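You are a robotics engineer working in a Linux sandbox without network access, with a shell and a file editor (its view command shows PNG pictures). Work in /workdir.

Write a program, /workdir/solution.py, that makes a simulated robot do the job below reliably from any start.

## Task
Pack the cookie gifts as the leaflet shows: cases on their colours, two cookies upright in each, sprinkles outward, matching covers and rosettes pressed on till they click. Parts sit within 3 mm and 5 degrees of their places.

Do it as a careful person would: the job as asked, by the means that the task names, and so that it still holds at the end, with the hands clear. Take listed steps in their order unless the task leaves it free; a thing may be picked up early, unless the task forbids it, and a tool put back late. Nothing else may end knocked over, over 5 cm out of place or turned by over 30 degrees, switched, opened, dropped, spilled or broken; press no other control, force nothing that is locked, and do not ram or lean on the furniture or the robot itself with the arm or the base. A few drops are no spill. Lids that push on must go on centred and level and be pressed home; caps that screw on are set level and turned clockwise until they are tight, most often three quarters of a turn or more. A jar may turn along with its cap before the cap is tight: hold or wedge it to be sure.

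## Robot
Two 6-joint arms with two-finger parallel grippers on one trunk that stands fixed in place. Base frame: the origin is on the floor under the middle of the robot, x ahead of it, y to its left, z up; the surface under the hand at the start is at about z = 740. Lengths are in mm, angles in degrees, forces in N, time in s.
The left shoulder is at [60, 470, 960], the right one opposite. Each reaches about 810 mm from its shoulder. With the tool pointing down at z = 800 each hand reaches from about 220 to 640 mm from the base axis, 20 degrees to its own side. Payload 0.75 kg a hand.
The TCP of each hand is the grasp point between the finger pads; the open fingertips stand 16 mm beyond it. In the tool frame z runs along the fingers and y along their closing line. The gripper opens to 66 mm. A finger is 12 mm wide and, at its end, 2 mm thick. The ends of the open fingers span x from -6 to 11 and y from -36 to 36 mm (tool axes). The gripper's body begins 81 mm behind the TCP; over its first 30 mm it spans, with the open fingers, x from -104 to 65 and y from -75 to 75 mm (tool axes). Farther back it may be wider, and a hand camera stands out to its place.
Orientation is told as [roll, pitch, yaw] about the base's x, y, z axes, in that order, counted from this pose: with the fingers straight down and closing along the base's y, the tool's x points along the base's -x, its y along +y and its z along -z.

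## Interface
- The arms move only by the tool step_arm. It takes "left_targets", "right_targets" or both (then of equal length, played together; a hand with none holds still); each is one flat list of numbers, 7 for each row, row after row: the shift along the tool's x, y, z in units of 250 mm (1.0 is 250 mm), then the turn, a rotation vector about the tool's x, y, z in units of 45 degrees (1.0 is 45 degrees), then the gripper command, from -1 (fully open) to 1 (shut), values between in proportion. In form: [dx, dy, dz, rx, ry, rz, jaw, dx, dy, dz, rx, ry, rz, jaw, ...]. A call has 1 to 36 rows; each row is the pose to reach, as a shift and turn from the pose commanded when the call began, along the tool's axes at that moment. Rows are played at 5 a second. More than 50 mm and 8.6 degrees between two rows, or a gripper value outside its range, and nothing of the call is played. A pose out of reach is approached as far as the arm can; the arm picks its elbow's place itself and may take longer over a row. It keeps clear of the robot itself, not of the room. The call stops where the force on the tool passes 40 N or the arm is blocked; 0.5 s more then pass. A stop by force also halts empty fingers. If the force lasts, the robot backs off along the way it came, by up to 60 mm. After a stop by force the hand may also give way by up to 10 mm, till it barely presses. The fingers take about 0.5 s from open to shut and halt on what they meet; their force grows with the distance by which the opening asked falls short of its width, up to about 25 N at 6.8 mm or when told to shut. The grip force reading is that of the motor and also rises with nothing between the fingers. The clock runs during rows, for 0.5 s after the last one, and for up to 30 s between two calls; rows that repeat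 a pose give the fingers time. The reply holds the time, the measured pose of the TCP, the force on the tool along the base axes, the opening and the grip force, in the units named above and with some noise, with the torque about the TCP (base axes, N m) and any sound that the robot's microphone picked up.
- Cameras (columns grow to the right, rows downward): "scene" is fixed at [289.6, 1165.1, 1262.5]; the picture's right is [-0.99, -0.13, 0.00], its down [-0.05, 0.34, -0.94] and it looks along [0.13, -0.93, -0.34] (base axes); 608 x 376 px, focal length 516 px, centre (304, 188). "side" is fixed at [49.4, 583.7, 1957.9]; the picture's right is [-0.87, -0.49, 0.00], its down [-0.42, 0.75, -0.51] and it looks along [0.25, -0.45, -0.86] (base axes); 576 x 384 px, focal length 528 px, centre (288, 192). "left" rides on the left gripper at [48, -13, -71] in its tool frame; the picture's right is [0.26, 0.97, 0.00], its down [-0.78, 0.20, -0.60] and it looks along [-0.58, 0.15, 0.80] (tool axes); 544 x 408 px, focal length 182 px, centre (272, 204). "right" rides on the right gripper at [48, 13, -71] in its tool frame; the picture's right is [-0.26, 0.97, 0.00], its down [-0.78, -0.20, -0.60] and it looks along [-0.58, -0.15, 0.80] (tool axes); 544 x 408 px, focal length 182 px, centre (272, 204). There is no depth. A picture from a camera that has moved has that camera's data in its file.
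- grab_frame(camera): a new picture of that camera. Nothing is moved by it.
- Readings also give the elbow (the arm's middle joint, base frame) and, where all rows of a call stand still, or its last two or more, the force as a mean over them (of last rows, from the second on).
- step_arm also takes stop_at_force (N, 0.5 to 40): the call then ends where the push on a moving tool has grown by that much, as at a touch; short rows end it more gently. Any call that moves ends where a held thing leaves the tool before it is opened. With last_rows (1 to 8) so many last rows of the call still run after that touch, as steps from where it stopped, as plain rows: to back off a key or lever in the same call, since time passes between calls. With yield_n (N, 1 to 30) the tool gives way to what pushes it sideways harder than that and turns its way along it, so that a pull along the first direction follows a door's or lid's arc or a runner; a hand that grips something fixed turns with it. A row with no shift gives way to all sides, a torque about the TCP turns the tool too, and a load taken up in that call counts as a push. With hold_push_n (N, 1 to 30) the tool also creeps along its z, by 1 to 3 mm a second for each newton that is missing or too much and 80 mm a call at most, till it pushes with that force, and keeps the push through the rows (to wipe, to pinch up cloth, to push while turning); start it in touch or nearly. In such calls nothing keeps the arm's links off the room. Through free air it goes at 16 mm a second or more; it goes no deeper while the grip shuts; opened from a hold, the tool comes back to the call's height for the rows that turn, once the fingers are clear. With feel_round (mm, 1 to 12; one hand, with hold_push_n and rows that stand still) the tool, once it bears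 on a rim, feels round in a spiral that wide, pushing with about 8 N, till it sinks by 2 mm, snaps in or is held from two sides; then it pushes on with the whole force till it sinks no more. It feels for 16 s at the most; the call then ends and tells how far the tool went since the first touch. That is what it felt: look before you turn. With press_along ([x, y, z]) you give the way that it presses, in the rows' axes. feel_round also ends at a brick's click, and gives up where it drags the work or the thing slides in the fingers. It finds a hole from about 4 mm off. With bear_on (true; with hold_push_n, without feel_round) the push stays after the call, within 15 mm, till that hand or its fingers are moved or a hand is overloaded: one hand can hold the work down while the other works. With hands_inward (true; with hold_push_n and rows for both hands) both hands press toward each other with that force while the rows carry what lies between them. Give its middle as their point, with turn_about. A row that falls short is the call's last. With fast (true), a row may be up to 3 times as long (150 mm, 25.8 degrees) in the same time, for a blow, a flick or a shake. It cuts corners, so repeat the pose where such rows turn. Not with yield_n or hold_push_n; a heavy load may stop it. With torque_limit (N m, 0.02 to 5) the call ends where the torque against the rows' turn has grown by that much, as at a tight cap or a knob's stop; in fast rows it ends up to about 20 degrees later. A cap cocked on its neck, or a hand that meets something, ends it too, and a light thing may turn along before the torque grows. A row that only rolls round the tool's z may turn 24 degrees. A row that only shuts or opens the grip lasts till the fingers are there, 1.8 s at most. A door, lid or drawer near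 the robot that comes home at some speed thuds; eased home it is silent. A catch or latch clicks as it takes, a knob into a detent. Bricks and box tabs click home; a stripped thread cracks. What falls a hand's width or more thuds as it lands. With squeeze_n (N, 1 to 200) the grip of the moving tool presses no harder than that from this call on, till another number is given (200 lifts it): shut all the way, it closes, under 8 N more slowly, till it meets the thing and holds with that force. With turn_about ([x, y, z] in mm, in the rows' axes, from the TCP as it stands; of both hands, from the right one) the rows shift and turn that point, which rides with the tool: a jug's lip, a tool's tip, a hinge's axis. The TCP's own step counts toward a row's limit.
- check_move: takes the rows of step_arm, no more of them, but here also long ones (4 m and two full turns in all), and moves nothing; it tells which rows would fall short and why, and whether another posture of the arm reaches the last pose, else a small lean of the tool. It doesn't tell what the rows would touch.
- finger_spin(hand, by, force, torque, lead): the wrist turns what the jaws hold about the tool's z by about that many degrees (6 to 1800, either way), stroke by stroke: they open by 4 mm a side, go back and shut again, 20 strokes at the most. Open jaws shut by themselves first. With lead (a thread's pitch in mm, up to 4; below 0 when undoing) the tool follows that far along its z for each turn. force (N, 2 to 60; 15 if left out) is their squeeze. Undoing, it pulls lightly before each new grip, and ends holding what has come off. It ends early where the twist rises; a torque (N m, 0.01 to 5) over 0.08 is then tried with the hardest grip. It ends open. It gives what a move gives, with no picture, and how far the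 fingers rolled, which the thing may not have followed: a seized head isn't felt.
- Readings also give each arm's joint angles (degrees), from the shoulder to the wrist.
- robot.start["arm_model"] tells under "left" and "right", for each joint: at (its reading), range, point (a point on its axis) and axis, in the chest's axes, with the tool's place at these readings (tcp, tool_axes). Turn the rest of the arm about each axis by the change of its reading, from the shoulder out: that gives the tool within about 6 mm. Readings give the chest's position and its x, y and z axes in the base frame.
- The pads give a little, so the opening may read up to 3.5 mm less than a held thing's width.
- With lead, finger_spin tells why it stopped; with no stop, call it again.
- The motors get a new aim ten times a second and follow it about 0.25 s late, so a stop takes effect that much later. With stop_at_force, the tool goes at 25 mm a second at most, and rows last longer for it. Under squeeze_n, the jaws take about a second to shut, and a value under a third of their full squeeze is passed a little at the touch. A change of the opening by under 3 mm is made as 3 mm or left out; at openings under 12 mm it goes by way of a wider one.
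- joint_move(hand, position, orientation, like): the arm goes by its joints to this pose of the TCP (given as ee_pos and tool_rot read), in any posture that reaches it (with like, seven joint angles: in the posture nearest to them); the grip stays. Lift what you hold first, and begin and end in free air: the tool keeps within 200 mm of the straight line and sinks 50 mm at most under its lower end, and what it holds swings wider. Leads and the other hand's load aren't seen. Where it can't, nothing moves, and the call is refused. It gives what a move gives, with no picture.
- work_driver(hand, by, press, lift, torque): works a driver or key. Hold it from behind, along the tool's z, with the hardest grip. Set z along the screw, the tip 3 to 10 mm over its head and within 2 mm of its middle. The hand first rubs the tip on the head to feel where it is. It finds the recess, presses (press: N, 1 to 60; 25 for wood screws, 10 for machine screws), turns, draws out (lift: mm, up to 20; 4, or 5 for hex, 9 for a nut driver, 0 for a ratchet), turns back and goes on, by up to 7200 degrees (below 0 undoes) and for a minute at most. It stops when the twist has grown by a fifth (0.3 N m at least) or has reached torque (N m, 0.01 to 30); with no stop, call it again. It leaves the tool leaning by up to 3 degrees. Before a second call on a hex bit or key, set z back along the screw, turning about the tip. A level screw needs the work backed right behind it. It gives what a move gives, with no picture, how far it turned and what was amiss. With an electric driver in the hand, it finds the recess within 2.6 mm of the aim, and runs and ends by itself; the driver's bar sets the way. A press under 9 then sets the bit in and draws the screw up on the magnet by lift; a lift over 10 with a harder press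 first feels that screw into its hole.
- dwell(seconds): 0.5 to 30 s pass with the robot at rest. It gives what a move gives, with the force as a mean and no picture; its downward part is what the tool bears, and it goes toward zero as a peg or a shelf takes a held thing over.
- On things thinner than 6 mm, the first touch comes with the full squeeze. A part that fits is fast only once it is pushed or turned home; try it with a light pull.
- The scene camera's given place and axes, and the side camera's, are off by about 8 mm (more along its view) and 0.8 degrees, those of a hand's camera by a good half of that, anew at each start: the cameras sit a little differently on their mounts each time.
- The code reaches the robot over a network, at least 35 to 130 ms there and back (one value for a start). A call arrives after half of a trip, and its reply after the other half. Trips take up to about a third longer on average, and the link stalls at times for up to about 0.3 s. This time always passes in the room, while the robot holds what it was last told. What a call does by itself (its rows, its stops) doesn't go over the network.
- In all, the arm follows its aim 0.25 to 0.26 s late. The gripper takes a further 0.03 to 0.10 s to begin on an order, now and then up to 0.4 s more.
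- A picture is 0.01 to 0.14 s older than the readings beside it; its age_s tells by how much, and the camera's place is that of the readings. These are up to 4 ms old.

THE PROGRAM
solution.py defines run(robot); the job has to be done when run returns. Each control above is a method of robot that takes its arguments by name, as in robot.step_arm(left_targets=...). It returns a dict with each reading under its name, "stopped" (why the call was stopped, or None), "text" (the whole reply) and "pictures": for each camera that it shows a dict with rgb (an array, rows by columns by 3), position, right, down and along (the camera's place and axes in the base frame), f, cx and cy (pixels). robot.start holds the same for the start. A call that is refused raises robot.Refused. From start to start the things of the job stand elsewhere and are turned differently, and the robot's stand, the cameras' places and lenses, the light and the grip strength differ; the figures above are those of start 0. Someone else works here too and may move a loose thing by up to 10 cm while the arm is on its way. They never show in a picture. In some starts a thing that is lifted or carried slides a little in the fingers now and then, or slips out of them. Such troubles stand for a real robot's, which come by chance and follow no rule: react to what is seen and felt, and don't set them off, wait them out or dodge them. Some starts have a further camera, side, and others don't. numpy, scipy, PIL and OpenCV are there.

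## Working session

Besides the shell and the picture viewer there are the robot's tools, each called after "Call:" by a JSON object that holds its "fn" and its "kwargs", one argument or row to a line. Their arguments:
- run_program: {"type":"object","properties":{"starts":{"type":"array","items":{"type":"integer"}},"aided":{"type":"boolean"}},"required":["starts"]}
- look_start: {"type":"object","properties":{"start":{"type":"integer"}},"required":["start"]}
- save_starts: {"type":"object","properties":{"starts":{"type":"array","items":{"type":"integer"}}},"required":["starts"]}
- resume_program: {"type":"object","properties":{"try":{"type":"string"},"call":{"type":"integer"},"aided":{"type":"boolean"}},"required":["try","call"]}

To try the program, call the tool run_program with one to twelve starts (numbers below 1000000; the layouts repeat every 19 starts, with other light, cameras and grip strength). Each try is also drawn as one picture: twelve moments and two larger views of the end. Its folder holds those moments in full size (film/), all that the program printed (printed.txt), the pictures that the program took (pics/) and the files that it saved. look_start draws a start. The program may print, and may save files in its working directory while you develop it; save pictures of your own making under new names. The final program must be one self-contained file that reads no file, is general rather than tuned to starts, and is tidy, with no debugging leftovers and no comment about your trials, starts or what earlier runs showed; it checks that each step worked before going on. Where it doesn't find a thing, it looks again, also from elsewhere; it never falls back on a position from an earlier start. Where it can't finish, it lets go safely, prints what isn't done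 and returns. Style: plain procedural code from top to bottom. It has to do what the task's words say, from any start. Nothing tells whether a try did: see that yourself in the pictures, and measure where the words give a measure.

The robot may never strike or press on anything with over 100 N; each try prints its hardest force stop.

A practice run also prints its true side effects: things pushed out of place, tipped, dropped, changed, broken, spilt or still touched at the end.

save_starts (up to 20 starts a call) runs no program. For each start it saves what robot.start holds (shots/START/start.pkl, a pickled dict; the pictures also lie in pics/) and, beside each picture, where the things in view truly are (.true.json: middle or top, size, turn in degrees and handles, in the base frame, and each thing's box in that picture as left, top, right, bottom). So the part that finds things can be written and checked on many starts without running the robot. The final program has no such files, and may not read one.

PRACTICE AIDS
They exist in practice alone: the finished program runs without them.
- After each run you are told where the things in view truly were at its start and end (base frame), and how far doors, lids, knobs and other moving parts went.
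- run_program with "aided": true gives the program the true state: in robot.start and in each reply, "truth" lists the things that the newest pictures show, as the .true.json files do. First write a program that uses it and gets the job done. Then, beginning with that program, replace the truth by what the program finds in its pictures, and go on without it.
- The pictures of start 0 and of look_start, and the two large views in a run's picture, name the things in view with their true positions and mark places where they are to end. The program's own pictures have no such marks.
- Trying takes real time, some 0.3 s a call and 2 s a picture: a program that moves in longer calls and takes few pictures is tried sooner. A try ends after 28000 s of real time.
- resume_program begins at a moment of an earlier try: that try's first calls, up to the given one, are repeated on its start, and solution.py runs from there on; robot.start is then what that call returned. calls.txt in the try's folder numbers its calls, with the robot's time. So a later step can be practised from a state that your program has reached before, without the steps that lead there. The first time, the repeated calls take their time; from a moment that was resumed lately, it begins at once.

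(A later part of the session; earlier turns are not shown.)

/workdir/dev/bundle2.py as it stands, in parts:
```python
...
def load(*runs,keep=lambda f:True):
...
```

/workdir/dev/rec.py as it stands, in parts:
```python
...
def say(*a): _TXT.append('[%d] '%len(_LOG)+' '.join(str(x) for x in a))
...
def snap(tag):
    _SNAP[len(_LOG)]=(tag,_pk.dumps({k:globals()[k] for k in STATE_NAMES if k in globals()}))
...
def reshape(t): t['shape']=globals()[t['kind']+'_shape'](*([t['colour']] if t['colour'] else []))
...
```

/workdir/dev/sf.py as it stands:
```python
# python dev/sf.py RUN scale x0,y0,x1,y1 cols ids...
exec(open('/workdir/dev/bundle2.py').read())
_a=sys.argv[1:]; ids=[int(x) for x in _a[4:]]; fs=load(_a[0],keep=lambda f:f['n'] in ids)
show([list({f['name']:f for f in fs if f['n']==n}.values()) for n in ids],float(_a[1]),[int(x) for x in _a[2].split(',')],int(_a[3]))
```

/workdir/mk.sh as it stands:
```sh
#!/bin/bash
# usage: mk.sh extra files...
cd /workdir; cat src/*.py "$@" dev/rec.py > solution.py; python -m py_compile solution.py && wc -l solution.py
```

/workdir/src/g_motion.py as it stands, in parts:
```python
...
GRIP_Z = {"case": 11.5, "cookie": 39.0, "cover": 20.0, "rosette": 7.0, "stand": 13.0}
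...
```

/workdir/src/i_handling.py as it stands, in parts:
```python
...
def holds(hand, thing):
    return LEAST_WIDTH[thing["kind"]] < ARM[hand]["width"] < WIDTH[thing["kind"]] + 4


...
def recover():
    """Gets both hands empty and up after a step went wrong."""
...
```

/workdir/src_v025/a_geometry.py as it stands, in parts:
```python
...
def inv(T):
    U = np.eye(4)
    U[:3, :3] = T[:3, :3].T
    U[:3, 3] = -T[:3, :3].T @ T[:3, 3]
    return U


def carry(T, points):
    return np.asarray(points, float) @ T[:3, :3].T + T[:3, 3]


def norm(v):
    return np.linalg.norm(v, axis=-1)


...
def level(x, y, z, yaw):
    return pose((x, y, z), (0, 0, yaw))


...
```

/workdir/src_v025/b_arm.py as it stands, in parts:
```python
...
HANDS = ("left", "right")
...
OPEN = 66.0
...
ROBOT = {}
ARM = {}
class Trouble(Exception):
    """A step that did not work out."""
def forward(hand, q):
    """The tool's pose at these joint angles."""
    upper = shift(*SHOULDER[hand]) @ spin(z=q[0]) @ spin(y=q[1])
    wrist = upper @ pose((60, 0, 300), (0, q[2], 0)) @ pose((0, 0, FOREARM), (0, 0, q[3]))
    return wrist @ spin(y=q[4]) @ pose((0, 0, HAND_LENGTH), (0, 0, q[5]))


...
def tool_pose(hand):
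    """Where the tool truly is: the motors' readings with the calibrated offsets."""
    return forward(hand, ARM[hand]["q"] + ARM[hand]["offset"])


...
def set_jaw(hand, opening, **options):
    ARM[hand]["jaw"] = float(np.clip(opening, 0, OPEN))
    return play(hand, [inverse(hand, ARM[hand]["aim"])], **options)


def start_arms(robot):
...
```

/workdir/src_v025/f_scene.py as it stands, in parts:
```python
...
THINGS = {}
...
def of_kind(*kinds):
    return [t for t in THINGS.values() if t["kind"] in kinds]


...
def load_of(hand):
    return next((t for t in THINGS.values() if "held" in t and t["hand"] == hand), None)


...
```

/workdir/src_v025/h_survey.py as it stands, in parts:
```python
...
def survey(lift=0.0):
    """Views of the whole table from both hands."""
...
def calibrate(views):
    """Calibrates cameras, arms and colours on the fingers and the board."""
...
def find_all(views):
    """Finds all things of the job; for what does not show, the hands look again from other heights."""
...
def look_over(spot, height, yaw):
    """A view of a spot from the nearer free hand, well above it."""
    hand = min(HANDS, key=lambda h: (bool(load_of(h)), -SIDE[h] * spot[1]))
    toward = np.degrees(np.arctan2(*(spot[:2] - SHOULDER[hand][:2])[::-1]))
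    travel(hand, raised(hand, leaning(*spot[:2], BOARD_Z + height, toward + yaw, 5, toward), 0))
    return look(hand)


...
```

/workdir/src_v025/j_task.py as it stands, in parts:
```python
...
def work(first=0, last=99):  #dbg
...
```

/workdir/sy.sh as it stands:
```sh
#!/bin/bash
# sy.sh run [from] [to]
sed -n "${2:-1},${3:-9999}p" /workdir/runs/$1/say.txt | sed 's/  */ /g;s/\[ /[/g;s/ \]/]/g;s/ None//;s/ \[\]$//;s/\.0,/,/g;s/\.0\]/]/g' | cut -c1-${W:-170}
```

```bash
cd /workdir && cat > dev/drop.py <<'EOF'

# ======== deliberate drops
import random as _rnd
DROPS=dict(p=0.4,done=set(),kinds=('case','cookie','cover','rosette'),most=99,log=[])
_play=play
def play(hand,aims,**o):
    t=load_of(hand)
    if not(t and t['kind'] in DROPS['kinds'] and t['name'] not in DROPS['done'] and len(DROPS['done'])<DROPS['most'] and len(aims)>4 and holds(hand,t)
           and _rnd.random()<DROPS['p']*min(len(aims),18)/18): return _play(hand,aims,**o)
    k=_rnd.randrange(3,len(aims)); arm=ARM[hand]
    if forward(hand,aims[k]+arm['offset'])[2,3]<tool_pose(hand)[2,3]-25 and _rnd.random()<.5: return _play(hand,aims,**o)
    DROPS['done'].add(t['name']); link=ROBOT['link']; wide=min(arm['width']+9,66)
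    class L:
        def step_arm(s,**kw):
            key=hand+'_targets'; rows=np.reshape(kw[key],(-1,7)); rows[max(len(rows)-3,1):,6]=1-2*wide/OPEN
            return link.step_arm(**{**kw,key:rows.ravel().tolist()})
        def __getattr__(s,n): return getattr(link,n)
    ROBOT['link']=L()
    try: _play(hand,aims[:min(k+2,34)],**o)
    finally: ROBOT['link']=link
    at=tool_pose(hand)@t['held']
    if tool_pose(hand)[2,3]-16<at[2,3]+GRIP_Z[t['kind']]+1 : pass
    set_jaw(hand,arm['jaw']); set_jaw(hand,arm['jaw'])
    say('DROP',t['name'],at[:3,3].round(),ROBOT['heard'],'w',arm['width']); DROPS['log'].append(t['name'])
    raise Trouble('the held thing left the tool')
EOF
cat > dev/x10.py <<'EOF'

def inspect():
    for hand in HANDS:
        t=load_of(hand)
        if t and not holds(hand,t):
            recover(); P=t['pose']; us=[]; say('INSPECT',t['name']); snap('drop '+t['name'])
            for yaw in (-60,0,60):
                look_over(P[:3,3],170,yaw); us+=[u for u in ROBOT['truth'] if u['name'].split()[-1]==t['kind'] and (t['colour'] or '') in u['name']]
            rest=[o for o in of_kind(t['kind']) if o is not t and not t['colour']]
            us=[u for u in us if all(norm(carry(o['pose'],(0,0,o['shape']['high'][2]/2))-u['centre'])>11 for o in rest)]
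            if us:
                u=min(us,key=lambda u:norm(u['centre']-P[:3,3])); s=carry(inv(THINGS['stand']['pose']),u['centre'])
                msg='%s from h %.0f: moved %.0f z %.0f tilt %s stand %s %s'%(t['name'],P[2,3]-748,norm(u['centre'][:2]-P[:2,3]),u['centre'][2]-748,u['tilt'],s[:2].round(),ROBOT['heard'])
                say('LANDED',msg,u['centre'],u['yaw']); print(msg)
                if t['kind']!='cookie' and u['tilt']<3 and abs(u['centre'][2]-748-t['shape']['high'][2]/2)<3: return True
            else: print(t['name'],'not seen')
            if us and u['centre'][2]>740: THINGS['junk '+t['name']]=dict(t,name='junk '+t['name'],kind='junk',sure=True,pose=level(*u['centre'][:2],max(748,u['centre'][2]-20),u['yaw']))
            del THINGS[t['name']]; return False
    return True
def persist(step,*a):
    for attempt in range(4):
        try:
            if attempt:
                if not inspect(): return True
                recover()
            step(*a); return True
        except (Trouble,ROBOT['link'].Refused) as e:
            say('TROUBLE',e,ROBOT['heard'])
            if 'left the tool' not in str(e): print(e)
        except (KeyError,ValueError) as e: say('SKIP',repr(e)); return True
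    return True
def run(robot):
    _rnd.seed(int(robot.start['left_ee_pos'][0]*1000+robot.start['right_ee_pos'][1]*10))
    start_arms(robot); views=survey(); calibrate(views); find_all(views)
    DROPS['p']=0.3; work(0,15)
EOF
./mk.sh dev/drop.py dev/x10.py
```

```text
1807 solution.py
```

Call:
{"fn": "run_program", "kwargs": {
  "starts": [0,1,2,3,4,5,6,7,8,9],
  "aided": true
}}

```text
start 0: the program ran to its end; ended at 800 s after 543 calls; force stops 0; side effects: cg cookie on the floor; cg cookie broken; picture: runs/026_start0/film.png
truly, at the start (base frame, mm): gift display stand middle [485.0, -20.0, 758.0], turned -90.0 degrees; pink cookie case middle [310.0, -136.0, 760.0], turned 87.0 degrees; gift cookie middle [459.0, 210.0, 780.0], turned -90.0 degrees; gift cookie middle [459.0, -250.0, 780.0], turned -90.0 degrees; red cookie case middle [583.0, -55.0, 760.0], turned -116.0 degrees; gift cookie middle [495.0, 210.0, 780.0], turned -90.0 degrees; gift cookie middle [495.0, -250.0, 780.0], turned -90.0 degrees; teal cookie case middle [387.0, 66.0, 760.0], turned -29.0 degrees; gift cookie middle [531.0, 210.0, 780.0], turned -90.0 degrees; gift cookie middle [531.0, -250.0, 780.0], turned -90.0 degrees; pink striped cover middle [592.0, -382.0, 774.0], turned -45.0 degrees; gold rosette middle [628.0, 270.0, 755.0], turned -71.0 degrees; red striped cover middle [345.0, -309.0, 774.0], turned -42.0 degrees; gold rosette middle [334.0, 349.0, 755.0], turned 25.0 degrees; teal striped cover middle [317.0, -407.0, 774.0], turned -73.0 degrees; gold rosette middle [377.0, 269.0, 755.0], turned 8.0 degrees
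truly, at the end (base frame, mm): gift display stand middle [355.0, -3.0, 758.0], turned -92.0 degrees; pink cookie case middle [358.0, 88.0, 772.0], turned 89.0 degrees; gift cookie middle [-8400.0, 1096.0, -60000.0], turned 1.0 degrees; gift cookie middle [135.0, -323.0, 4.0], turned 0.0 degrees; red cookie case middle [356.0, -4.0, 772.0], turned -92.0 degrees; gift cookie middle [434.0, 290.0, 752.0], turned -87.0 degrees; gift cookie middle [495.0, -250.0, 781.0], turned -90.0 degrees; teal cookie case middle [352.0, -96.0, 772.0], turned -92.0 degrees; gift cookie middle [531.0, 210.0, 780.0], turned -90.0 degrees; gift cookie middle [531.0, -250.0, 781.0], turned -90.0 degrees; pink striped cover middle [358.0, 88.0, 803.0], turned 89.0 degrees; gold rosette middle [352.0, -96.0, 832.0], turned -129.0 degrees; red striped cover middle [356.0, -4.0, 803.0], turned -92.0 degrees; gold rosette middle [358.0, 88.0, 832.0], turned -2.0 degrees; teal striped cover middle [352.0, -96.0, 803.0], turned -92.0 degrees; gold rosette middle [356.0, -4.0, 832.0], turned -3.0 degrees
pink case from h 68: moved 60 z 12 tilt 0 stand [ 200. -136.] 
red case from h 36: moved 6 z 12 tilt 0 stand [ 35. 232.] 
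cookie 3 from h 58: moved 909 z 75 tilt 91 stand [413. -10.] crash
the cookie 6 is not to be found
cookie 2 from h 75: moved 53 z 4 tilt 180 stand [-298.   66.] 
teal cover from h 120: moved 63 z 26 tilt 0 stand [225. -40.] thud, thud, thud
rosette 3 from h 81: moved 80 z 7 tilt 0 stand [-218.  208.]

start 1: the program ran to its end; ended at 872 s after 626 calls; force stops 0; side effects: cg cookie broken; picture: runs/026_start1/film.png
truly, at the start (base frame, mm): gift display stand middle [544.0, 103.0, 758.0], turned 114.0 degrees; pink cookie case middle [307.0, -10.0, 760.0], turned 78.0 degrees; gift cookie middle [459.0, 310.0, 780.0], turned -90.0 degrees; gift cookie middle [459.0, -150.0, 780.0], turned -90.0 degrees; red cookie case middle [356.0, 209.0, 760.0], turned -170.0 degrees; gift cookie middle [495.0, 310.0, 780.0], turned -90.0 degrees; gift cookie middle [495.0, -150.0, 780.0], turned -90.0 degrees; teal cookie case middle [379.0, 107.0, 760.0], turned 125.0 degrees; gift cookie middle [531.0, 310.0, 780.0], turned -90.0 degrees; gift cookie middle [531.0, -150.0, 780.0], turned -90.0 degrees; pink striped cover middle [448.0, -349.0, 774.0], turned 90.0 degrees; gold rosette middle [348.0, 350.0, 755.0], turned -16.0 degrees; red striped cover middle [603.0, -236.0, 774.0], turned -16.0 degrees; gold rosette middle [646.0, 468.0, 752.0], turned -41.0 degrees; teal striped cover middle [322.0, -337.0, 774.0], turned 40.0 degrees; gold rosette middle [626.0, 346.0, 755.0], turned 20.0 degrees
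truly, at the end (base frame, mm): gift display stand middle [350.0, 4.0, 758.0], turned 93.0 degrees; pink cookie case middle [355.0, -89.0, 772.0], turned 93.0 degrees; gift cookie middle [459.0, 310.0, 780.0], turned -91.0 degrees; gift cookie middle [-8400.0, 2204.0, -60000.0], turned 1.0 degrees; red cookie case middle [350.0, 4.0, 772.0], turned 93.0 degrees; gift cookie middle [495.0, 310.0, 780.0], turned -90.0 degrees; gift cookie middle [495.0, -150.0, 781.0], turned -90.0 degrees; teal cookie case middle [344.0, 95.0, 772.0], turned 93.0 degrees; gift cookie middle [531.0, 308.0, 781.0], turned -90.0 degrees; gift cookie middle [531.0, -150.0, 781.0], turned -90.0 degrees; pink striped cover middle [355.0, -89.0, 803.0], turned -87.0 degrees; gold rosette middle [344.0, 95.0, 832.0], turned -43.0 degrees; red striped cover middle [350.0, 4.0, 803.0], turned 93.0 degrees; gold rosette middle [350.0, 4.0, 832.0], turned -86.0 degrees; teal striped cover middle [344.0, 95.0, 803.0], turned -87.0 degrees; gold rosette middle [355.0, -89.0, 832.0], turned -44.0 degrees
red case from h 32: moved 9 z 12 tilt 0 stand [285.   2.] 
cookie 4 from h 110: moved 38 z 32 tilt 90 stand [ 306. -120.] crash
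the cookie 6 has moved
the fingers missed the cookie 6
the fingers missed the cookie 6
the fingers missed the cookie 6
rosette 2 from h 34: moved 13 z 7 tilt 0 stand [ 332. -287.] 
rosette 3 from h 34: moved 11 z 7 tilt 0 stand [ 455. -188.] 
the rosette 3 has moved
the rosette 3 sits askew in the fingers

start 2: the program ran to its end; ended at 1022 s after 595 calls; force stops 0; side effects: cg cookie broken; cg rosette is still touched; cg cover teal is still touched; picture: runs/026_start2/film.png
truly, at the start (base frame, mm): gift display stand middle [482.0, -92.0, 758.0], turned -89.0 degrees; pink cookie case middle [316.0, -189.0, 760.0], turned -121.0 degrees; gift cookie middle [453.0, 137.0, 780.0], turned -89.0 degrees; gift cookie middle [460.0, -323.0, 780.0], turned -89.0 degrees; red cookie case middle [581.0, -12.0, 760.0], turned -91.0 degrees; gift cookie middle [489.0, 138.0, 780.0], turned -89.0 degrees; gift cookie middle [496.0, -322.0, 780.0], turned -89.0 degrees; teal cookie case middle [330.0, -83.0, 760.0], turned 104.0 degrees; gift cookie middle [525.0, 138.0, 780.0], turned -89.0 degrees; gift cookie middle [532.0, -322.0, 780.0], turned -89.0 degrees; pink striped cover middle [486.0, -549.0, 771.0], turned 87.0 degrees; gold rosette middle [495.0, 233.0, 755.0], turned 5.0 degrees; red striped cover middle [656.0, -437.0, 772.0], turned -170.0 degrees; gold rosette middle [507.0, 296.0, 755.0], turned 96.0 degrees; teal striped cover middle [344.0, -413.0, 774.0], turned 62.0 degrees; gold rosette middle [299.0, 292.0, 755.0], turned 21.0 degrees
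truly, at the end (base frame, mm): gift display stand middle [349.0, -1.0, 758.0], turned -91.0 degrees; pink cookie case middle [351.0, 92.0, 772.0], turned 89.0 degrees; gift cookie middle [470.0, 137.0, 784.0], turned 91.0 degrees; gift cookie middle [-8400.0, 2054.0, -60000.0], turned 1.0 degrees; red cookie case middle [577.0, -14.0, 760.0], turned -98.0 degrees; gift cookie middle [492.0, 138.0, 780.0], turned -89.0 degrees; gift cookie middle [496.0, -322.0, 780.0], turned -89.0 degrees; teal cookie case middle [347.0, -93.0, 772.0], turned -91.0 degrees; gift cookie middle [525.0, 138.0, 780.0], turned -89.0 degrees; gift cookie middle [532.0, -321.0, 781.0], turned -89.0 degrees; pink striped cover middle [351.0, 92.0, 803.0], turned 89.0 degrees; gold rosette middle [520.0, -418.0, 813.0], turned -42.0 degrees; red striped cover middle [521.0, -427.0, 774.0], turned -175.0 degrees; gold rosette middle [507.0, 296.0, 755.0], turned 96.0 degrees; teal striped cover middle [68.0, -108.0, 166.0], turned 68.0 degrees; gold rosette middle [351.0, 92.0, 832.0], turned -1.0 degrees
red case from h 32: moved 6 z 12 tilt 0 stand [  4. 233.] 
red case from h 27: moved 4 z 12 tilt 0 stand [  5. 229.] 
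there is no way to fetch the red case
there is no way to fetch the red case
the cookie 1 is out of reach
the cookie 1 is out of reach
cookie 6 from h 57: moved 413 z 37 tilt 133 stand [-143.  117.] crash
pink cover from h 159: moved 66 z 26 tilt 0 stand [399. 100.] thud
teal cover from h 82: moved 278 z -582 tilt 173 stand [ 115. -278.] thud
the red cover is out of reach
the red cover is out of reach
the red cover is out of reach
rosette 1 from h 87: moved 36 z 7 tilt 0 stand [-239.  138.]

start 3: the program ran to its end; ended at 864 s after 502 calls; force stops 0; side effects: cg cookie broken; picture: runs/026_start3/film.png
truly, at the start (base frame, mm): gift display stand middle [485.0, -70.0, 758.0], turned -90.0 degrees; pink cookie case middle [342.0, -288.0, 760.0], turned -97.0 degrees; gift cookie middle [459.0, 160.0, 780.0], turned -90.0 degrees; gift cookie middle [459.0, -300.0, 780.0], turned -90.0 degrees; red cookie case middle [595.0, -21.0, 760.0], turned -31.0 degrees; gift cookie middle [495.0, 160.0, 780.0], turned -90.0 degrees; gift cookie middle [495.0, -300.0, 780.0], turned -90.0 degrees; teal cookie case middle [322.0, 154.0, 760.0], turned 51.0 degrees; gift cookie middle [531.0, 160.0, 780.0], turned -90.0 degrees; gift cookie middle [531.0, -300.0, 780.0], turned -90.0 degrees; pink striped cover middle [425.0, -535.0, 770.0], turned -95.0 degrees; gold rosette middle [612.0, 265.0, 755.0], turned -2.0 degrees; red striped cover middle [648.0, -362.0, 772.0], turned -117.0 degrees; gold rosette middle [682.0, 210.0, 747.0], turned -115.0 degrees; teal striped cover middle [329.0, -439.0, 774.0], turned 81.0 degrees; gold rosette middle [324.0, 238.0, 755.0], turned 112.0 degrees
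truly, at the end (base frame, mm): gift display stand middle [358.0, -9.0, 758.0], turned -91.0 degrees; pink cookie case middle [360.0, 83.0, 772.0], turned -91.0 degrees; gift cookie middle [458.0, 160.0, 780.0], turned 90.0 degrees; gift cookie middle [459.0, -300.0, 781.0], turned -90.0 degrees; red cookie case middle [359.0, -10.0, 772.0], turned -91.0 degrees; gift cookie middle [339.0, 291.0, 775.0], turned 115.0 degrees; gift cookie middle [494.0, -300.0, 780.0], turned -90.0 degrees; teal cookie case middle [356.0, -102.0, 772.0], turned 89.0 degrees; gift cookie middle [531.0, 160.0, 780.0], turned -90.0 degrees; gift cookie middle [-8404.0, 8050.0, -60000.0], turned -90.0 degrees; pink striped cover middle [426.0, -540.0, 766.0], turned -92.0 degrees; gold rosette middle [516.0, 269.0, 755.0], turned 14.0 degrees; red striped cover middle [359.0, -10.0, 803.0], turned -91.0 degrees; gold rosette middle [682.0, 210.0, 747.0], turned -115.0 degrees; teal striped cover middle [331.0, -438.0, 774.0], turned 81.0 degrees; gold rosette middle [359.0, -10.0, 832.0], turned 88.0 degrees
red case from h 27: moved 6 z 12 tilt 0 stand [ 21. 157.] 
the red case has moved
the red case has moved
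the fingers missed the cookie 4
the cookie 6 has moved
cookie 3 from h 58: moved 387 z 32 tilt 90 stand [-169.   91.] crash
the rosette 1 is out of reach
cookie 2 from h 22: moved 130 z 32 tilt 90 stand [-168.   90.] 
the rosette 1 is out of reach
teal cover from h 99: moved 89 z 26 tilt 0 stand [432. -25.] 
the rosette 1 is out of reach
the rosette 1 is out of reach
the rosette 1 is out of reach

start 4: the program ran to its end; ended at 917 s after 533 calls; force stops 0; side effects: cg cookie broken; cg rosette is still touched; picture: runs/026_start4/film.png
truly, at the start (base frame, mm): gift display stand middle [533.0, 63.0, 758.0], turned 83.0 degrees; pink cookie case middle [335.0, -3.0, 760.0], turned 89.0 degrees; gift cookie middle [459.0, 310.0, 780.0], turned -90.0 degrees; gift cookie middle [459.0, -150.0, 780.0], turned -90.0 degrees; red cookie case middle [384.0, 261.0, 760.0], turned 132.0 degrees; gift cookie middle [495.0, 310.0, 780.0], turned -90.0 degrees; gift cookie middle [495.0, -150.0, 780.0], turned -90.0 degrees; teal cookie case middle [388.0, 127.0, 760.0], turned 34.0 degrees; gift cookie middle [531.0, 310.0, 780.0], turned -90.0 degrees; gift cookie middle [531.0, -150.0, 780.0], turned -90.0 degrees; pink striped cover middle [322.0, -342.0, 774.0], turned 88.0 degrees; gold rosette middle [297.0, 346.0, 755.0], turned -1.0 degrees; red striped cover middle [665.0, -307.0, 771.0], turned 120.0 degrees; gold rosette middle [630.0, 444.0, 755.0], turned -159.0 degrees; teal striped cover middle [386.0, -246.0, 774.0], turned 113.0 degrees; gold rosette middle [444.0, 432.0, 755.0], turned -164.0 degrees
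truly, at the end (base frame, mm): gift display stand middle [345.0, -3.0, 758.0], turned 90.0 degrees; pink cookie case middle [466.0, -253.0, 760.0], turned 76.0 degrees; gift cookie middle [431.0, 310.0, 766.0], turned -90.0 degrees; gift cookie middle [-8400.0, 2204.0, -60000.0], turned 176.0 degrees; red cookie case middle [345.0, -2.0, 772.0], turned 90.0 degrees; gift cookie middle [495.0, 310.0, 780.0], turned -90.0 degrees; gift cookie middle [471.0, -149.0, 772.0], turned -90.0 degrees; teal cookie case middle [346.0, 89.0, 772.0], turned 90.0 degrees; gift cookie middle [530.0, 311.0, 781.0], turned -90.0 degrees; gift cookie middle [532.0, -150.0, 780.0], turned -90.0 degrees; pink striped cover middle [362.0, -388.0, 766.0], turned -15.0 degrees; gold rosette middle [297.0, 346.0, 755.0], turned 0.0 degrees; red striped cover middle [530.0, -287.0, 781.0], turned 114.0 degrees; gold rosette middle [560.0, -272.0, 856.0], turned 172.0 degrees; teal striped cover middle [346.0, 89.0, 803.0], turned 90.0 degrees; gold rosette middle [346.0, 89.0, 832.0], turned 133.0 degrees
the pink case has moved
the pink case has moved
teal case from h 37: moved 72 z 12 tilt 0 stand [118. 170.] 
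red case from h 51: moved 80 z 12 tilt 0 stand [215.   9.] 
cookie 4 from h 98: moved 47 z 33 tilt 92 stand [ 307. -186.] crash
the cookie 6 has moved
cookie 6 from h 88: moved 27 z 19 tilt 141 stand [307. -87.] crash
the pink case has moved
cookie 2 from h 148: moved 327 z 24 tilt 180 stand [-152. -121.] 
the red cover has moved
pink cover from h 74: moved 148 z 18 tilt 0 stand [-391.   -8.] 
the red cover is not to be found
the rosette 2 has moved
the rosette 2 has moved
the red cover has moved

start 5: the program ran to its end; ended at 656 s after 436 calls; force stops 0; side effects: cg cookie broken; picture: runs/026_start5/film.png
truly, at the start (base frame, mm): gift display stand middle [485.0, -20.0, 758.0], turned -90.0 degrees; pink cookie case middle [582.0, -57.0, 760.0], turned -13.0 degrees; gift cookie middle [459.0, 210.0, 780.0], turned -90.0 degrees; gift cookie middle [459.0, -250.0, 780.0], turned -90.0 degrees; red cookie case middle [349.0, 219.0, 760.0], turned 129.0 degrees; gift cookie middle [495.0, 210.0, 780.0], turned -90.0 degrees; gift cookie middle [495.0, -250.0, 780.0], turned -90.0 degrees; teal cookie case middle [387.0, -47.0, 760.0], turned 38.0 degrees; gift cookie middle [531.0, 210.0, 780.0], turned -90.0 degrees; gift cookie middle [531.0, -250.0, 780.0], turned -90.0 degrees; pink striped cover middle [473.0, -476.0, 770.0], turned 179.0 degrees; gold rosette middle [631.0, 325.0, 755.0], turned 133.0 degrees; red striped cover middle [667.0, -284.0, 770.0], turned -80.0 degrees; gold rosette middle [484.0, 310.0, 755.0], turned -113.0 degrees; teal striped cover middle [306.0, -362.0, 774.0], turned 97.0 degrees; gold rosette middle [645.0, 262.0, 752.0], turned -161.0 degrees
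truly, at the end (base frame, mm): gift display stand middle [350.0, -4.0, 758.0], turned -93.0 degrees; pink cookie case middle [354.0, 87.0, 772.0], turned 87.0 degrees; gift cookie middle [431.0, 209.0, 766.0], turned -90.0 degrees; gift cookie middle [-8400.0, 2104.0, -60000.0], turned 0.0 degrees; red cookie case middle [349.0, -3.0, 772.0], turned 87.0 degrees; gift cookie middle [495.0, 211.0, 780.0], turned -90.0 degrees; gift cookie middle [495.0, -250.0, 781.0], turned -90.0 degrees; teal cookie case middle [276.0, -7.0, 755.0], turned 87.0 degrees; gift cookie middle [531.0, 210.0, 780.0], turned -90.0 degrees; gift cookie middle [530.0, -250.0, 780.0], turned -90.0 degrees; pink striped cover middle [354.0, 87.0, 803.0], turned 88.0 degrees; gold rosette middle [631.0, 325.0, 755.0], turned 133.0 degrees; red striped cover middle [728.0, -274.0, 765.0], turned -80.0 degrees; gold rosette middle [354.0, 87.0, 832.0], turned -137.0 degrees; teal striped cover middle [267.0, -7.0, 786.0], turned 87.0 degrees; gold rosette middle [645.0, 262.0, 752.0], turned -161.0 degrees
the teal case has moved
teal case from h 40: moved 64 z 12 tilt 0 stand [-10. -96.] 
there is no way to fetch the teal case
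there is no way to fetch the teal case
there is no way to fetch the teal case
there is no way to fetch the teal case
red case from h 31: moved 4 z 12 tilt 0 stand [-221.   -8.] 
the cookie 3 has moved
cookie 3 from h 88: moved 27 z 18 tilt 141 stand [-211.   76.] 
the fingers missed the cookie 4
cookie 2 from h 56: moved 331 z 18 tilt 141 stand [-211.   76.] crash
teal cover from h 61: moved 9 z 38 tilt 15 stand [  8. -78.] 
the red cover is no longer in the fingers
red cover from h 30: moved 51 z 17 tilt 90 stand [256. 393.]

start 6: the program ran to its end; ended at 727 s after 475 calls; force stops 0; side effects: cg cookie broken; cg cookie broken; cg cookie broken; picture: runs/026_start6/film.png
truly, at the start (base frame, mm): gift display stand middle [491.0, -22.0, 758.0], turned -89.0 degrees; pink cookie case middle [351.0, -278.0, 760.0], turned 77.0 degrees; gift cookie middle [460.0, 208.0, 780.0], turned -89.0 degrees; gift cookie middle [470.0, -252.0, 780.0], turned -89.0 degrees; red cookie case middle [333.0, 218.0, 760.0], turned 43.0 degrees; gift cookie middle [496.0, 208.0, 780.0], turned -89.0 degrees; gift cookie middle [506.0, -252.0, 780.0], turned -89.0 degrees; teal cookie case middle [594.0, 76.0, 760.0], turned 69.0 degrees; gift cookie middle [532.0, 209.0, 780.0], turned -89.0 degrees; gift cookie middle [542.0, -251.0, 780.0], turned -89.0 degrees; pink striped cover middle [379.0, -374.0, 774.0], turned -82.0 degrees; gold rosette middle [352.0, 318.0, 755.0], turned 29.0 degrees; red striped cover middle [627.0, -295.0, 774.0], turned 154.0 degrees; gold rosette middle [609.0, 249.0, 755.0], turned -157.0 degrees; teal striped cover middle [349.0, -479.0, 770.0], turned 174.0 degrees; gold rosette middle [626.0, 337.0, 755.0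], turned -45.0 degrees
truly, at the end (base frame, mm): gift display stand middle [352.0, 1.0, 758.0], turned -92.0 degrees; pink cookie case middle [354.0, 92.0, 772.0], turned 88.0 degrees; gift cookie middle [-8400.0, 1096.0, -60000.0], turned 0.0 degrees; gift cookie middle [-8404.0, 2100.0, -59998.0], turned -144.0 degrees; red cookie case middle [353.0, 1.0, 772.0], turned 88.0 degrees; gift cookie middle [-8400.0, 4096.0, -60000.0], turned 0.0 degrees; gift cookie middle [503.0, -252.0, 780.0], turned -89.0 degrees; teal cookie case middle [349.0, -90.0, 772.0], turned 88.0 degrees; gift cookie middle [532.0, 209.0, 780.0], turned -89.0 degrees; gift cookie middle [525.0, -251.0, 784.0], turned -89.0 degrees; pink striped cover middle [354.0, 92.0, 803.0], turned -91.0 degrees; gold rosette middle [354.0, 92.0, 832.0], turned -1.0 degrees; red striped cover middle [353.0, 1.0, 803.0], turned -92.0 degrees; gold rosette middle [353.0, 1.0, 832.0], turned 178.0 degrees; teal striped cover middle [349.0, -90.0, 803.0], turned -92.0 degrees; gold rosette middle [349.0, -90.0, 832.0], turned -92.0 degrees

start 7: the program ran to its end; ended at 1136 s after 631 calls; force stops 1, the hardest at 43 N; side effects: cg cookie broken; picture: runs/026_start7/film.png
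truly, at the start (base frame, mm): gift display stand middle [485.0, 85.0, 758.0], turned -91.0 degrees; pink cookie case middle [323.0, -157.0, 760.0], turned -103.0 degrees; gift cookie middle [463.0, 315.0, 780.0], turned -91.0 degrees; gift cookie middle [454.0, -145.0, 780.0], turned -91.0 degrees; red cookie case middle [318.0, 248.0, 760.0], turned 63.0 degrees; gift cookie middle [499.0, 314.0, 780.0], turned -91.0 degrees; gift cookie middle [490.0, -145.0, 780.0], turned -91.0 degrees; teal cookie case middle [349.0, 97.0, 760.0], turned 60.0 degrees; gift cookie middle [535.0, 314.0, 780.0], turned -91.0 degrees; gift cookie middle [526.0, -146.0, 780.0], turned -91.0 degrees; pink striped cover middle [469.0, -342.0, 774.0], turned -92.0 degrees; gold rosette middle [373.0, 451.0, 755.0], turned 46.0 degrees; red striped cover middle [618.0, -265.0, 774.0], turned -102.0 degrees; gold rosette middle [385.0, 345.0, 755.0], turned -153.0 degrees; teal striped cover middle [328.0, -314.0, 774.0], turned 94.0 degrees; gold rosette middle [582.0, 430.0, 755.0], turned -55.0 degrees
truly, at the end (base frame, mm): gift display stand middle [344.0, -5.0, 758.0], turned -90.0 degrees; pink cookie case middle [395.0, -232.0, 760.0], turned -47.0 degrees; gift cookie middle [-8400.0, 1196.0, -60000.0], turned -179.0 degrees; gift cookie middle [452.0, -145.0, 780.0], turned -91.0 degrees; red cookie case middle [345.0, -6.0, 772.0], turned 90.0 degrees; gift cookie middle [498.0, 314.0, 780.0], turned -91.0 degrees; gift cookie middle [474.0, -144.0, 784.0], turned -91.0 degrees; teal cookie case middle [344.0, -96.0, 772.0], turned 90.0 degrees; gift cookie middle [523.0, 519.0, 751.0], turned -56.0 degrees; gift cookie middle [507.0, -144.0, 778.0], turned -91.0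 degrees; pink striped cover middle [469.0, -342.0, 774.0], turned -92.0 degrees; gold rosette middle [345.0, -6.0, 832.0], turned -1.0 degrees; red striped cover middle [345.0, -6.0, 803.0], turned -90.0 degrees; gold rosette middle [287.0, 172.0, 753.0], turned -152.0 degrees; teal striped cover middle [329.0, -314.0, 774.0], turned 94.0 degrees; gold rosette middle [526.0, 424.0, 755.0], turned -59.0 degrees
stopped in row 6 (left hand): the force on the tool passed its limit at 43 N (the readings are from after the stop); the commanded pose is now the measured one
pink case from h 21: moved 27 z 12 tilt 0 stand [ 273. -126.] 
the pink case has moved
the pink case has moved
the cookie 2 has moved
cookie 2 from h 53: moved 409 z 36 tilt 137 stand [143. 130.] 
cookie 4 from h 107: moved 167 z 3 tilt 163 stand [-518.  185.] 
cookie 6 from h 56: moved 271 z 3 tilt 163 stand [-518.  185.] 
the rosette 1 is out of reach
the rosette 1 is out of reach
the rosette 1 is out of reach
the rosette 1 is out of reach
the rosette 1 is out of reach
the rosette 1 is out of reach
the rosette 1 is out of reach
rosette 3 from h 74: moved 89 z 7 tilt 0 stand [-331.   30.]

start 8: the program ran to its end; ended at 1048 s after 612 calls; force stops 0; side effects: cg case pink on the floor; cg cookie broken; cg cookie broken; cg cookie broken; cg rosette is still touched; picture: runs/026_start8/film.png
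truly, at the start (base frame, mm): gift display stand middle [483.0, -22.0, 758.0], turned -91.0 degrees; pink cookie case middle [318.0, -219.0, 760.0], turned -134.0 degrees; gift cookie middle [460.0, 208.0, 780.0], turned -91.0 degrees; gift cookie middle [455.0, -252.0, 780.0], turned -91.0 degrees; red cookie case middle [345.0, 141.0, 760.0], turned 96.0 degrees; gift cookie middle [496.0, 208.0, 780.0], turned -91.0 degrees; gift cookie middle [491.0, -252.0, 780.0], turned -91.0 degrees; teal cookie case middle [389.0, -31.0, 760.0], turned 178.0 degrees; gift cookie middle [532.0, 208.0, 780.0], turned -91.0 degrees; gift cookie middle [527.0, -252.0, 780.0], turned -91.0 degrees; pink striped cover middle [462.0, -448.0, 774.0], turned 104.0 degrees; gold rosette middle [327.0, 312.0, 755.0], turned 22.0 degrees; red striped cover middle [598.0, -325.0, 774.0], turned -75.0 degrees; gold rosette middle [549.0, 299.0, 755.0], turned -161.0 degrees; teal striped cover middle [595.0, -421.0, 774.0], turned 73.0 degrees; gold rosette middle [619.0, 266.0, 755.0], turned 121.0 degrees
truly, at the end (base frame, mm): gift display stand middle [347.0, -2.0, 758.0], turned -91.0 degrees; pink cookie case middle [386.0, -653.0, 35.0], turned -116.0 degrees; gift cookie middle [-8400.0, 1096.0, -60000.0], turned 180.0 degrees; gift cookie middle [-8400.0, 2104.0, -60000.0], turned -2.0 degrees; red cookie case middle [346.0, -2.0, 772.0], turned 89.0 degrees; gift cookie middle [496.0, 208.0, 781.0], turned -91.0 degrees; gift cookie middle [489.0, -252.0, 780.0], turned -91.0 degrees; teal cookie case middle [345.0, -94.0, 772.0], turned -91.0 degrees; gift cookie middle [-8404.0, 7100.0, -60000.0], turned -90.0 degrees; gift cookie middle [525.0, -252.0, 780.0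], turned -91.0 degrees; pink striped cover middle [462.0, -447.0, 774.0], turned 104.0 degrees; gold rosette middle [327.0, 312.0, 755.0], turned 22.0 degrees; red striped cover middle [538.0, -106.0, 774.0], turned 51.0 degrees; gold rosette middle [549.0, 299.0, 755.0], turned -161.0 degrees; teal striped cover middle [597.0, -422.0, 774.0], turned 73.0 degrees; gold rosette middle [256.0, -490.0, 845.0], turned -136.0 degrees
pink case from h 39: moved 43 z 23 tilt 38 stand [107. -59.] 
teal case from h 42: moved 89 z 12 tilt 0 stand [259.  28.] 
cookie 4 from h 83: moved 8765 z -60748 tilt 90 stand [ -942. -8766.] 
cookie 6 from h 117: moved 8770 z -60748 tilt 90 stand [ -942. -8766.] 
rosette 1 from h 34: moved 3 z 7 tilt 0 stand [-274.  267.] 
the teal cover has moved
the red cover is not to be found
the red cover is not to be found
the red cover is not to be found
the red cover has moved

start 9: the program ran to its end; ended at 774 s after 451 calls; force stops 0; side effects: cg cover red is still touched; picture: runs/026_start9/film.png
truly, at the start (base frame, mm): gift display stand middle [450.0, -97.0, 758.0], turned 93.0 degrees; pink cookie case middle [335.0, -237.0, 760.0], turned -126.0 degrees; gift cookie middle [409.0, 160.0, 780.0], turned -90.0 degrees; gift cookie middle [409.0, -300.0, 780.0], turned -90.0 degrees; red cookie case middle [278.0, 64.0, 760.0], turned -178.0 degrees; gift cookie middle [445.0, 160.0, 780.0], turned -90.0 degrees; gift cookie middle [445.0, -300.0, 780.0], turned -90.0 degrees; teal cookie case middle [295.0, -50.0, 760.0], turned 113.0 degrees; gift cookie middle [481.0, 160.0, 780.0], turned -90.0 degrees; gift cookie middle [481.0, -300.0, 780.0], turned -90.0 degrees; pink striped cover middle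 [414.0, -481.0, 774.0], turned 92.0 degrees; gold rosette middle [552.0, 197.0, 755.0], turned 97.0 degrees; red striped cover middle [606.0, -324.0, 771.0], turned 109.0 degrees; gold rosette middle [406.0, 251.0, 755.0], turned -176.0 degrees; teal striped cover middle [494.0, -475.0, 774.0], turned 10.0 degrees; gold rosette middle [277.0, 297.0, 755.0], turned 66.0 degrees
truly, at the end (base frame, mm): gift display stand middle [290.0, 5.0, 758.0], turned 88.0 degrees; pink cookie case middle [304.0, -370.0, 760.0], turned -157.0 degrees; gift cookie middle [427.0, 92.0, 781.0], turned 124.0 degrees; gift cookie middle [251.0, -491.0, 776.0], turned 180.0 degrees; red cookie case middle [290.0, 5.0, 772.0], turned 89.0 degrees; gift cookie middle [455.0, 114.0, 781.0], turned -59.0 degrees; gift cookie middle [445.0, -300.0, 780.0], turned -90.0 degrees; teal cookie case middle [292.0, -268.0, 760.0], turned 116.0 degrees; gift cookie middle [369.0, 271.0, 752.0], turned -126.0 degrees; gift cookie middle [481.0, -300.0, 780.0], turned -90.0 degrees; pink striped cover middle [381.0, -474.0, 774.0], turned -178.0 degrees; gold rosette middle [512.0, 160.0, 755.0], turned 101.0 degrees; red striped cover middle [203.0, 35.0, 763.0], turned 90.0 degrees; gold rosette middle [348.0, -235.0, 755.0], turned -156.0 degrees; teal striped cover middle [494.0, -475.0, 774.0], turned 10.0 degrees; gold rosette middle [303.0, 231.0, 755.0], turned 44.0 degrees
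teal case from h 37: moved 57 z 23 tilt 31 stand [-166.  179.] 
the cookie 3 has moved
cookie 4 from h 74: moved 80 z 4 tilt 180 stand [266. -72.] 
cookie 6 from h 56: moved 248 z 4 tilt 180 stand [266. -72.] 
the red cover is not to be found
rosette 1 from h 68: moved 75 z 16 tilt 41 stand [ 157. -222.] 
the fingers missed the rosette 2
the red cover has moved
```

```bash
cd /workdir && grep -n "TROUBLE\|=====\|DROP\|FETCH\|SKIP" runs/026_start5/say.txt | cut -c1-110 | tail -22; n=$(grep -n "red cover is no longer" runs/026_start5/say.txt | cut -d: -f1); W=130 ./sy.sh 026_start5 $((n-9)) $((n+2))
```

```text
161:[224] SKIP ValueError('matmul: Input operand 1 has a mismatch in its core dimension 0, with gufunc signatu
162:[224] ===== 7 put_cookie teal
167:[232] SKIP ValueError('min() iterable argument is empty')
168:[232] ===== 8 put_cookie red
176:[242] TROUBLE the fingers missed the cookie 4 crash
177:[242] DROPPED cookie 2 [255.67 490.13 804.32]
178:[244] DROPPED cookie 6 [ 527.16 -245.37  754.17]
181:[252] ===== 9 put_cover pink
182:[252] FETCH pink cover right lean 0 [ 445.23 -416.63] 0
210:[298] ===== 10 put_cover teal
292:[377] DROP teal cover [274.  -4. 806.]  w 0.0
293:[377] TROUBLE the held thing left the tool 
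294:[377] DROPPED teal cover [275.85  -3.56 809.47]
297:[385] ===== 11 put_cover red
298:[385] FETCH red cover right lean 26 [ 519.83 -356.14] -79
303:[399] TROUBLE the red cover is no longer in the fingers 
304:[399] DROPPED red cover [ 677.14 -276.87  777.87]
307:[407] ===== 12 put_rosette pink
330:[436] ===== 13 put_rosette teal
331:[436] SKIP KeyError('teal cover')
332:[436] ===== 14 put_rosette red
333:[436] SKIP KeyError('red cover')
[377] DROPPED teal cover [275.85 -3.56 809.47]
[379] INSPECT teal cover
[385] LANDED teal cover from h 61: moved 9 z 38 tilt 15 stand [8. -78.] [267, -7, 786] 87.0
[385] ===== 11 put_cover red
[385] FETCH red cover right lean 26 [519.83 -356.14] -79
[389] fit red cover [-0.7 -2. 0.9 -0.6 1.2 0.5] share 0.93 col 0.99 n 136 
[391] fit red cover [-0.2 -0.5 0.1 -0.3 0.1 -0.] share 0.82 col 0.98 n 136 
[397] at grasp [-0.59 -0.5 -6.53]
[398] closed 41.3 15.6
[399] TROUBLE the red cover is no longer in the fingers 
[399] DROPPED red cover [677.14 -276.87 777.87]
[401] INSPECT red cover
```

```bash
cd /workdir && W=120 ./sy.sh 026_start4 14 50; echo; grep -n "TROUBLE\|=====\|DROP\|FETCH\|SKIP" runs/026_start3/say.txt | cut -c1-100 | head -40
```

```text
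[30] fit rosette 3 [295.5 348.9 749. 0. 0. -0.5] share 0.65 col 0.80 n 319 
[30] ===== 0 put_case pink
[30] ROUTE 19 ['pink case', 'red case', 'teal case']
[30] FETCH pink case right lean 0 [495.21 -254.64] 90
[33] fit pink case [-15.3 -14.4 -1.5 0. 0. 37.6] share 0.11 col 0.17 n 204 BAD
[33] fit pink case [-59.1 -33.9 -1.1 0. 0. 4.4] share 0.98 col 0.82 n 141 
[33] TROUBLE the pink case has moved 
[35] ROUTE 19 ['pink case', 'red case', 'teal case']
[35] FETCH pink case right lean 0 [495.21 -254.64] 94
[38] fit pink case [-15.8 -7.5 -0.7 0. 0. 0.1] share 0.74 col 0.67 n 188 
[38] TROUBLE the pink case has moved 
[40] ROUTE 19 ['pink case', 'red case', 'teal case']
[40] FETCH pink case right lean 0 [495.21 -254.64] 94
[43] fit pink case [-2.3 0.1 0.7 0. 0. 0.1] share 0.91 col 0.92 n 204 
[45] fit pink case [0. -0. 0.3 0. 0. -0.1] share 0.98 col 0.81 n 204 
[47] at grasp [-0.4 -0.78 -0.49]
[48] closed 49.5 12.3
[50] held [1.5 -0.1 0.4 0. -0.5 -0.3] share 0.86 col 0.72 n 188 w 49.5
[52] held [0.2 -0.2 -0.2 0. -0.4 -0.2] share 0.96 col 0.73 n 188 w 49.5
[56] fit pink case [-0.3 0.6 0.3 0. 0. -0.2] share 0.90 col 0.91 n 204 
[56] ROUTE 19 ['red case', 'teal case']
[56] FETCH red case left lean 0 [353.76 303.76] -107
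[60] fit red case [1.6 0.6 -2. 0. 0. 0.1] share 0.94 col 0.78 n 204 
[62] fit red case [-0.1 0.1 -0.1 0. 0. -0.] share 0.95 col 0.73 n 191 
[64] at grasp [-0.87 0.4 0.37]
[65] closed 49.5 11.8
[67] held [0.5 0.2 -0.2 -0. -0.3 0.] share 0.94 col 0.57 n 188 w 49.5
[69] held [-0.1 0.2 0.1 -0. 0.2 0.] share 0.86 col 0.50 n 188 w 49.5
[73] fit red case [-0.4 -0.7 0.1 0. 0. -0.] share 0.97 col 0.79 n 204 
[73] ROUTE 19 ['teal case']
[73] FETCH teal case left lean 0 [352.6 403.75] -25
[76] fit teal case [0.2 -1.3 -1. 0. 0. -0.] share 0.97 col 0.76 n 204 
[78] fit teal case [0. -0.1 -0.2 0. 0. 0.1] share 0.96 col 0.65 n 191 
[82] at grasp [0.25 0.73 -0.51]
[83] closed 49.5 12.3
[85] held [-0.3 0.1 0.2 -0. -0. 0.1] share 0.84 col 0.56 n 188 w 49.5
[88] DROP teal case [371. 277. 785.] w 0.0

15:[29] ===== 0 put_case pink
17:[29] FETCH teal case left lean 0 [404.51 252.8 ] 21
24:[45] DROP teal case [405. 253. 748.]  w 49.7
25:[45] TROUBLE the held thing left the tool 
70:[107] ===== 1 put_case teal
103:[144] ===== 2 put_case red
104:[144] FETCH red case left lean 42 [510.05 -27.  ] -91
110:[157] DROP red case [516. -29. 775.]  w 0.0
111:[157] TROUBLE the held thing left the tool 
112:[157] DROPPED red case [515.17 -28.81 775.45]
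116:[170] FETCH red case right lean 20 [525.05 -26.97] -108
118:[173] TROUBLE the red case has moved 
119:[175] FETCH red case right lean 14 [525.08 -46.97] -108
122:[178] TROUBLE the red case has moved 
145:[202] ===== 3 put_cookie pink
153:[214] SKIP ValueError('matmul: Input operand 1 has a mismatch in its core dimension 0, with gufu
154:[214] ===== 4 put_cookie teal
162:[226] SKIP ValueError('matmul: Input operand 1 has a mismatch in its core dimension 0, with gufu
163:[226] ===== 5 put_cookie red
171:[236] TROUBLE the fingers missed the cookie 4 crash
173:[240] SKIP ValueError('matmul: Input operand 1 has a mismatch in its core dimension 0, with gufu
174:[240] ===== 6 put_cookie pink
179:[248] SKIP ValueError('min() iterable argument is empty')
180:[248] ===== 7 put_cookie teal
185:[255] TROUBLE the cookie 6 has moved crash
186:[255] DROPPED cookie 3 [257.21 490.78 805.71]
187:[257] DROPPED cookie 6 [ 460.8  -313.65  803.3 ]
190:[265] ===== 8 put_cookie red
198:[277] SKIP ValueError('matmul: Input operand 1 has a mismatch in its core dimension 0, with gufu
199:[277] ===== 9 put_cover pink
200:[277] FETCH pink cover right lean 0 [ 420.85 -447.17] 85
205:[288] DROP pink cover [ 433. -529.  772.]  w 48.1
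206:[288] TROUBLE the held thing left the tool 
208:[292] SKIP ValueError('matmul: Input operand 1 has a mismatch in its core dimension 0, with gufu
209:[292] ===== 10 put_cover teal
217:[306] DROP cookie 2 [317. 360. 807.]  w 7.9
218:[306] TROUBLE the held thing left the tool 
220:[309] SKIP ValueError('matmul: Input operand 1 has a mismatch in its core dimension 0, with gufu
221:[309] ===== 11 put_cover red
222:[309] FETCH red cover right lean 24 [ 525.78 -406.97] 63
```

```bash
cd /workdir && python - <<'EOF'
import pickle,numpy as np
np.set_printoptions(precision=1,suppress=True,linewidth=200)
D=pickle.load(open('runs/026_start5/log.pkl','rb'))
for k in range(388,400):
    n,kw,d=D['log'][k-1]; u=[t for t in d.get('truth',[]) if t['name']=='red striped cover']
    print(k,n,len(kw.get('right_targets',[]))//7,d.get('right_ee_pos'),d.get('right_tool_rot'),d.get('right_ft_force'),d.get('right_width'),u and (u[0]['centre'],u[0]['yaw'],u[0]['tilt']))
EOF
python dev/sf.py 026_start5 1.6 0,0,544,408 2 389 391
```

```text
388 step_arm 7 [650.0, -285.0, 838.7] [17.9, -3.6, -80.3] [3.3, 1.0, 3.2] 66.0 ([667.0, -284.0, 770.0], -80.0, 10)
389 grab_frame 0 None None None None ([667.0, -284.0, 770.0], -80.0, 10)
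390 step_arm 5 [658.2, -283.5, 809.7] [17.2, -2.6, -79.7] [-12.9, -5.0, 0.9] 66.0 ([667.0, -284.0, 770.0], -80.0, 10)
391 grab_frame 0 None None None None ([667.0, -284.0, 770.0], -80.0, 10)
392 step_arm 5 [667.2, -281.8, 792.0] [17.9, -2.5, -79.8] [-10.2, -2.9, 5.5] 66.0 ([672.0, -283.0, 773.0], -80.0, 20)
393 step_arm 2 [667.4, -281.8, 791.9] [17.8, -2.5, -79.8] [-5.9, -2.0, 3.8] 66.0 ([672.0, -283.0, 773.0], -80.0, 20)
394 step_arm 2 [667.1, -281.9, 791.6] [17.7, -2.4, -79.9] [2.5, 0.5, 7.1] 66.0 ([672.0, -283.0, 773.0], -80.0, 20)
395 step_arm 2 [666.1, -282.0, 792.2] [17.5, -2.5, -79.9] [2.6, 1.3, 1.9] 66.0 ([671.0, -284.0, 772.0], -80.0, 19)
396 step_arm 2 [665.9, -282.0, 792.5] [17.5, -2.5, -79.9] [4.2, 0.9, 1.3] 66.0 ([671.0, -284.0, 772.0], -80.0, 18)
397 step_arm 2 [665.6, -282.2, 792.7] [17.3, -2.5, -79.9] [2.0, 0.3, 1.2] 66.0 ([671.0, -284.0, 772.0], -80.0, 18)
398 step_arm 1 [667.6, -282.0, 800.8] [17.7, -2.6, -79.8] [0.4, 0.4, 7.6] 41.3 ([675.0, -283.0, 773.0], -80.0, 20)
399 step_arm 6 [666.3, -282.7, 827.4] [17.3, -2.8, -80.1] [0.8, 0.5, -5.3] 26.9 ([681.0, -282.0, 791.0], -80.0, 5)Traceback (most recent call last):
  File "/workdir/dev/sf.py", line 3, in <module>
    _a=sys.argv[1:]; ids=[int(x) for x in _a[4:]]; fs=load(_a[0],keep=lambda f:f['n'] in ids)
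                                                      ~~~~^^^^^^^^^^^^^^^^^^^^^^^^^^^^^^^^^^^
  File "<string>", line 17, in load
  File "<string>", line 5, in shp
KeyError: 'junk_shape'
```

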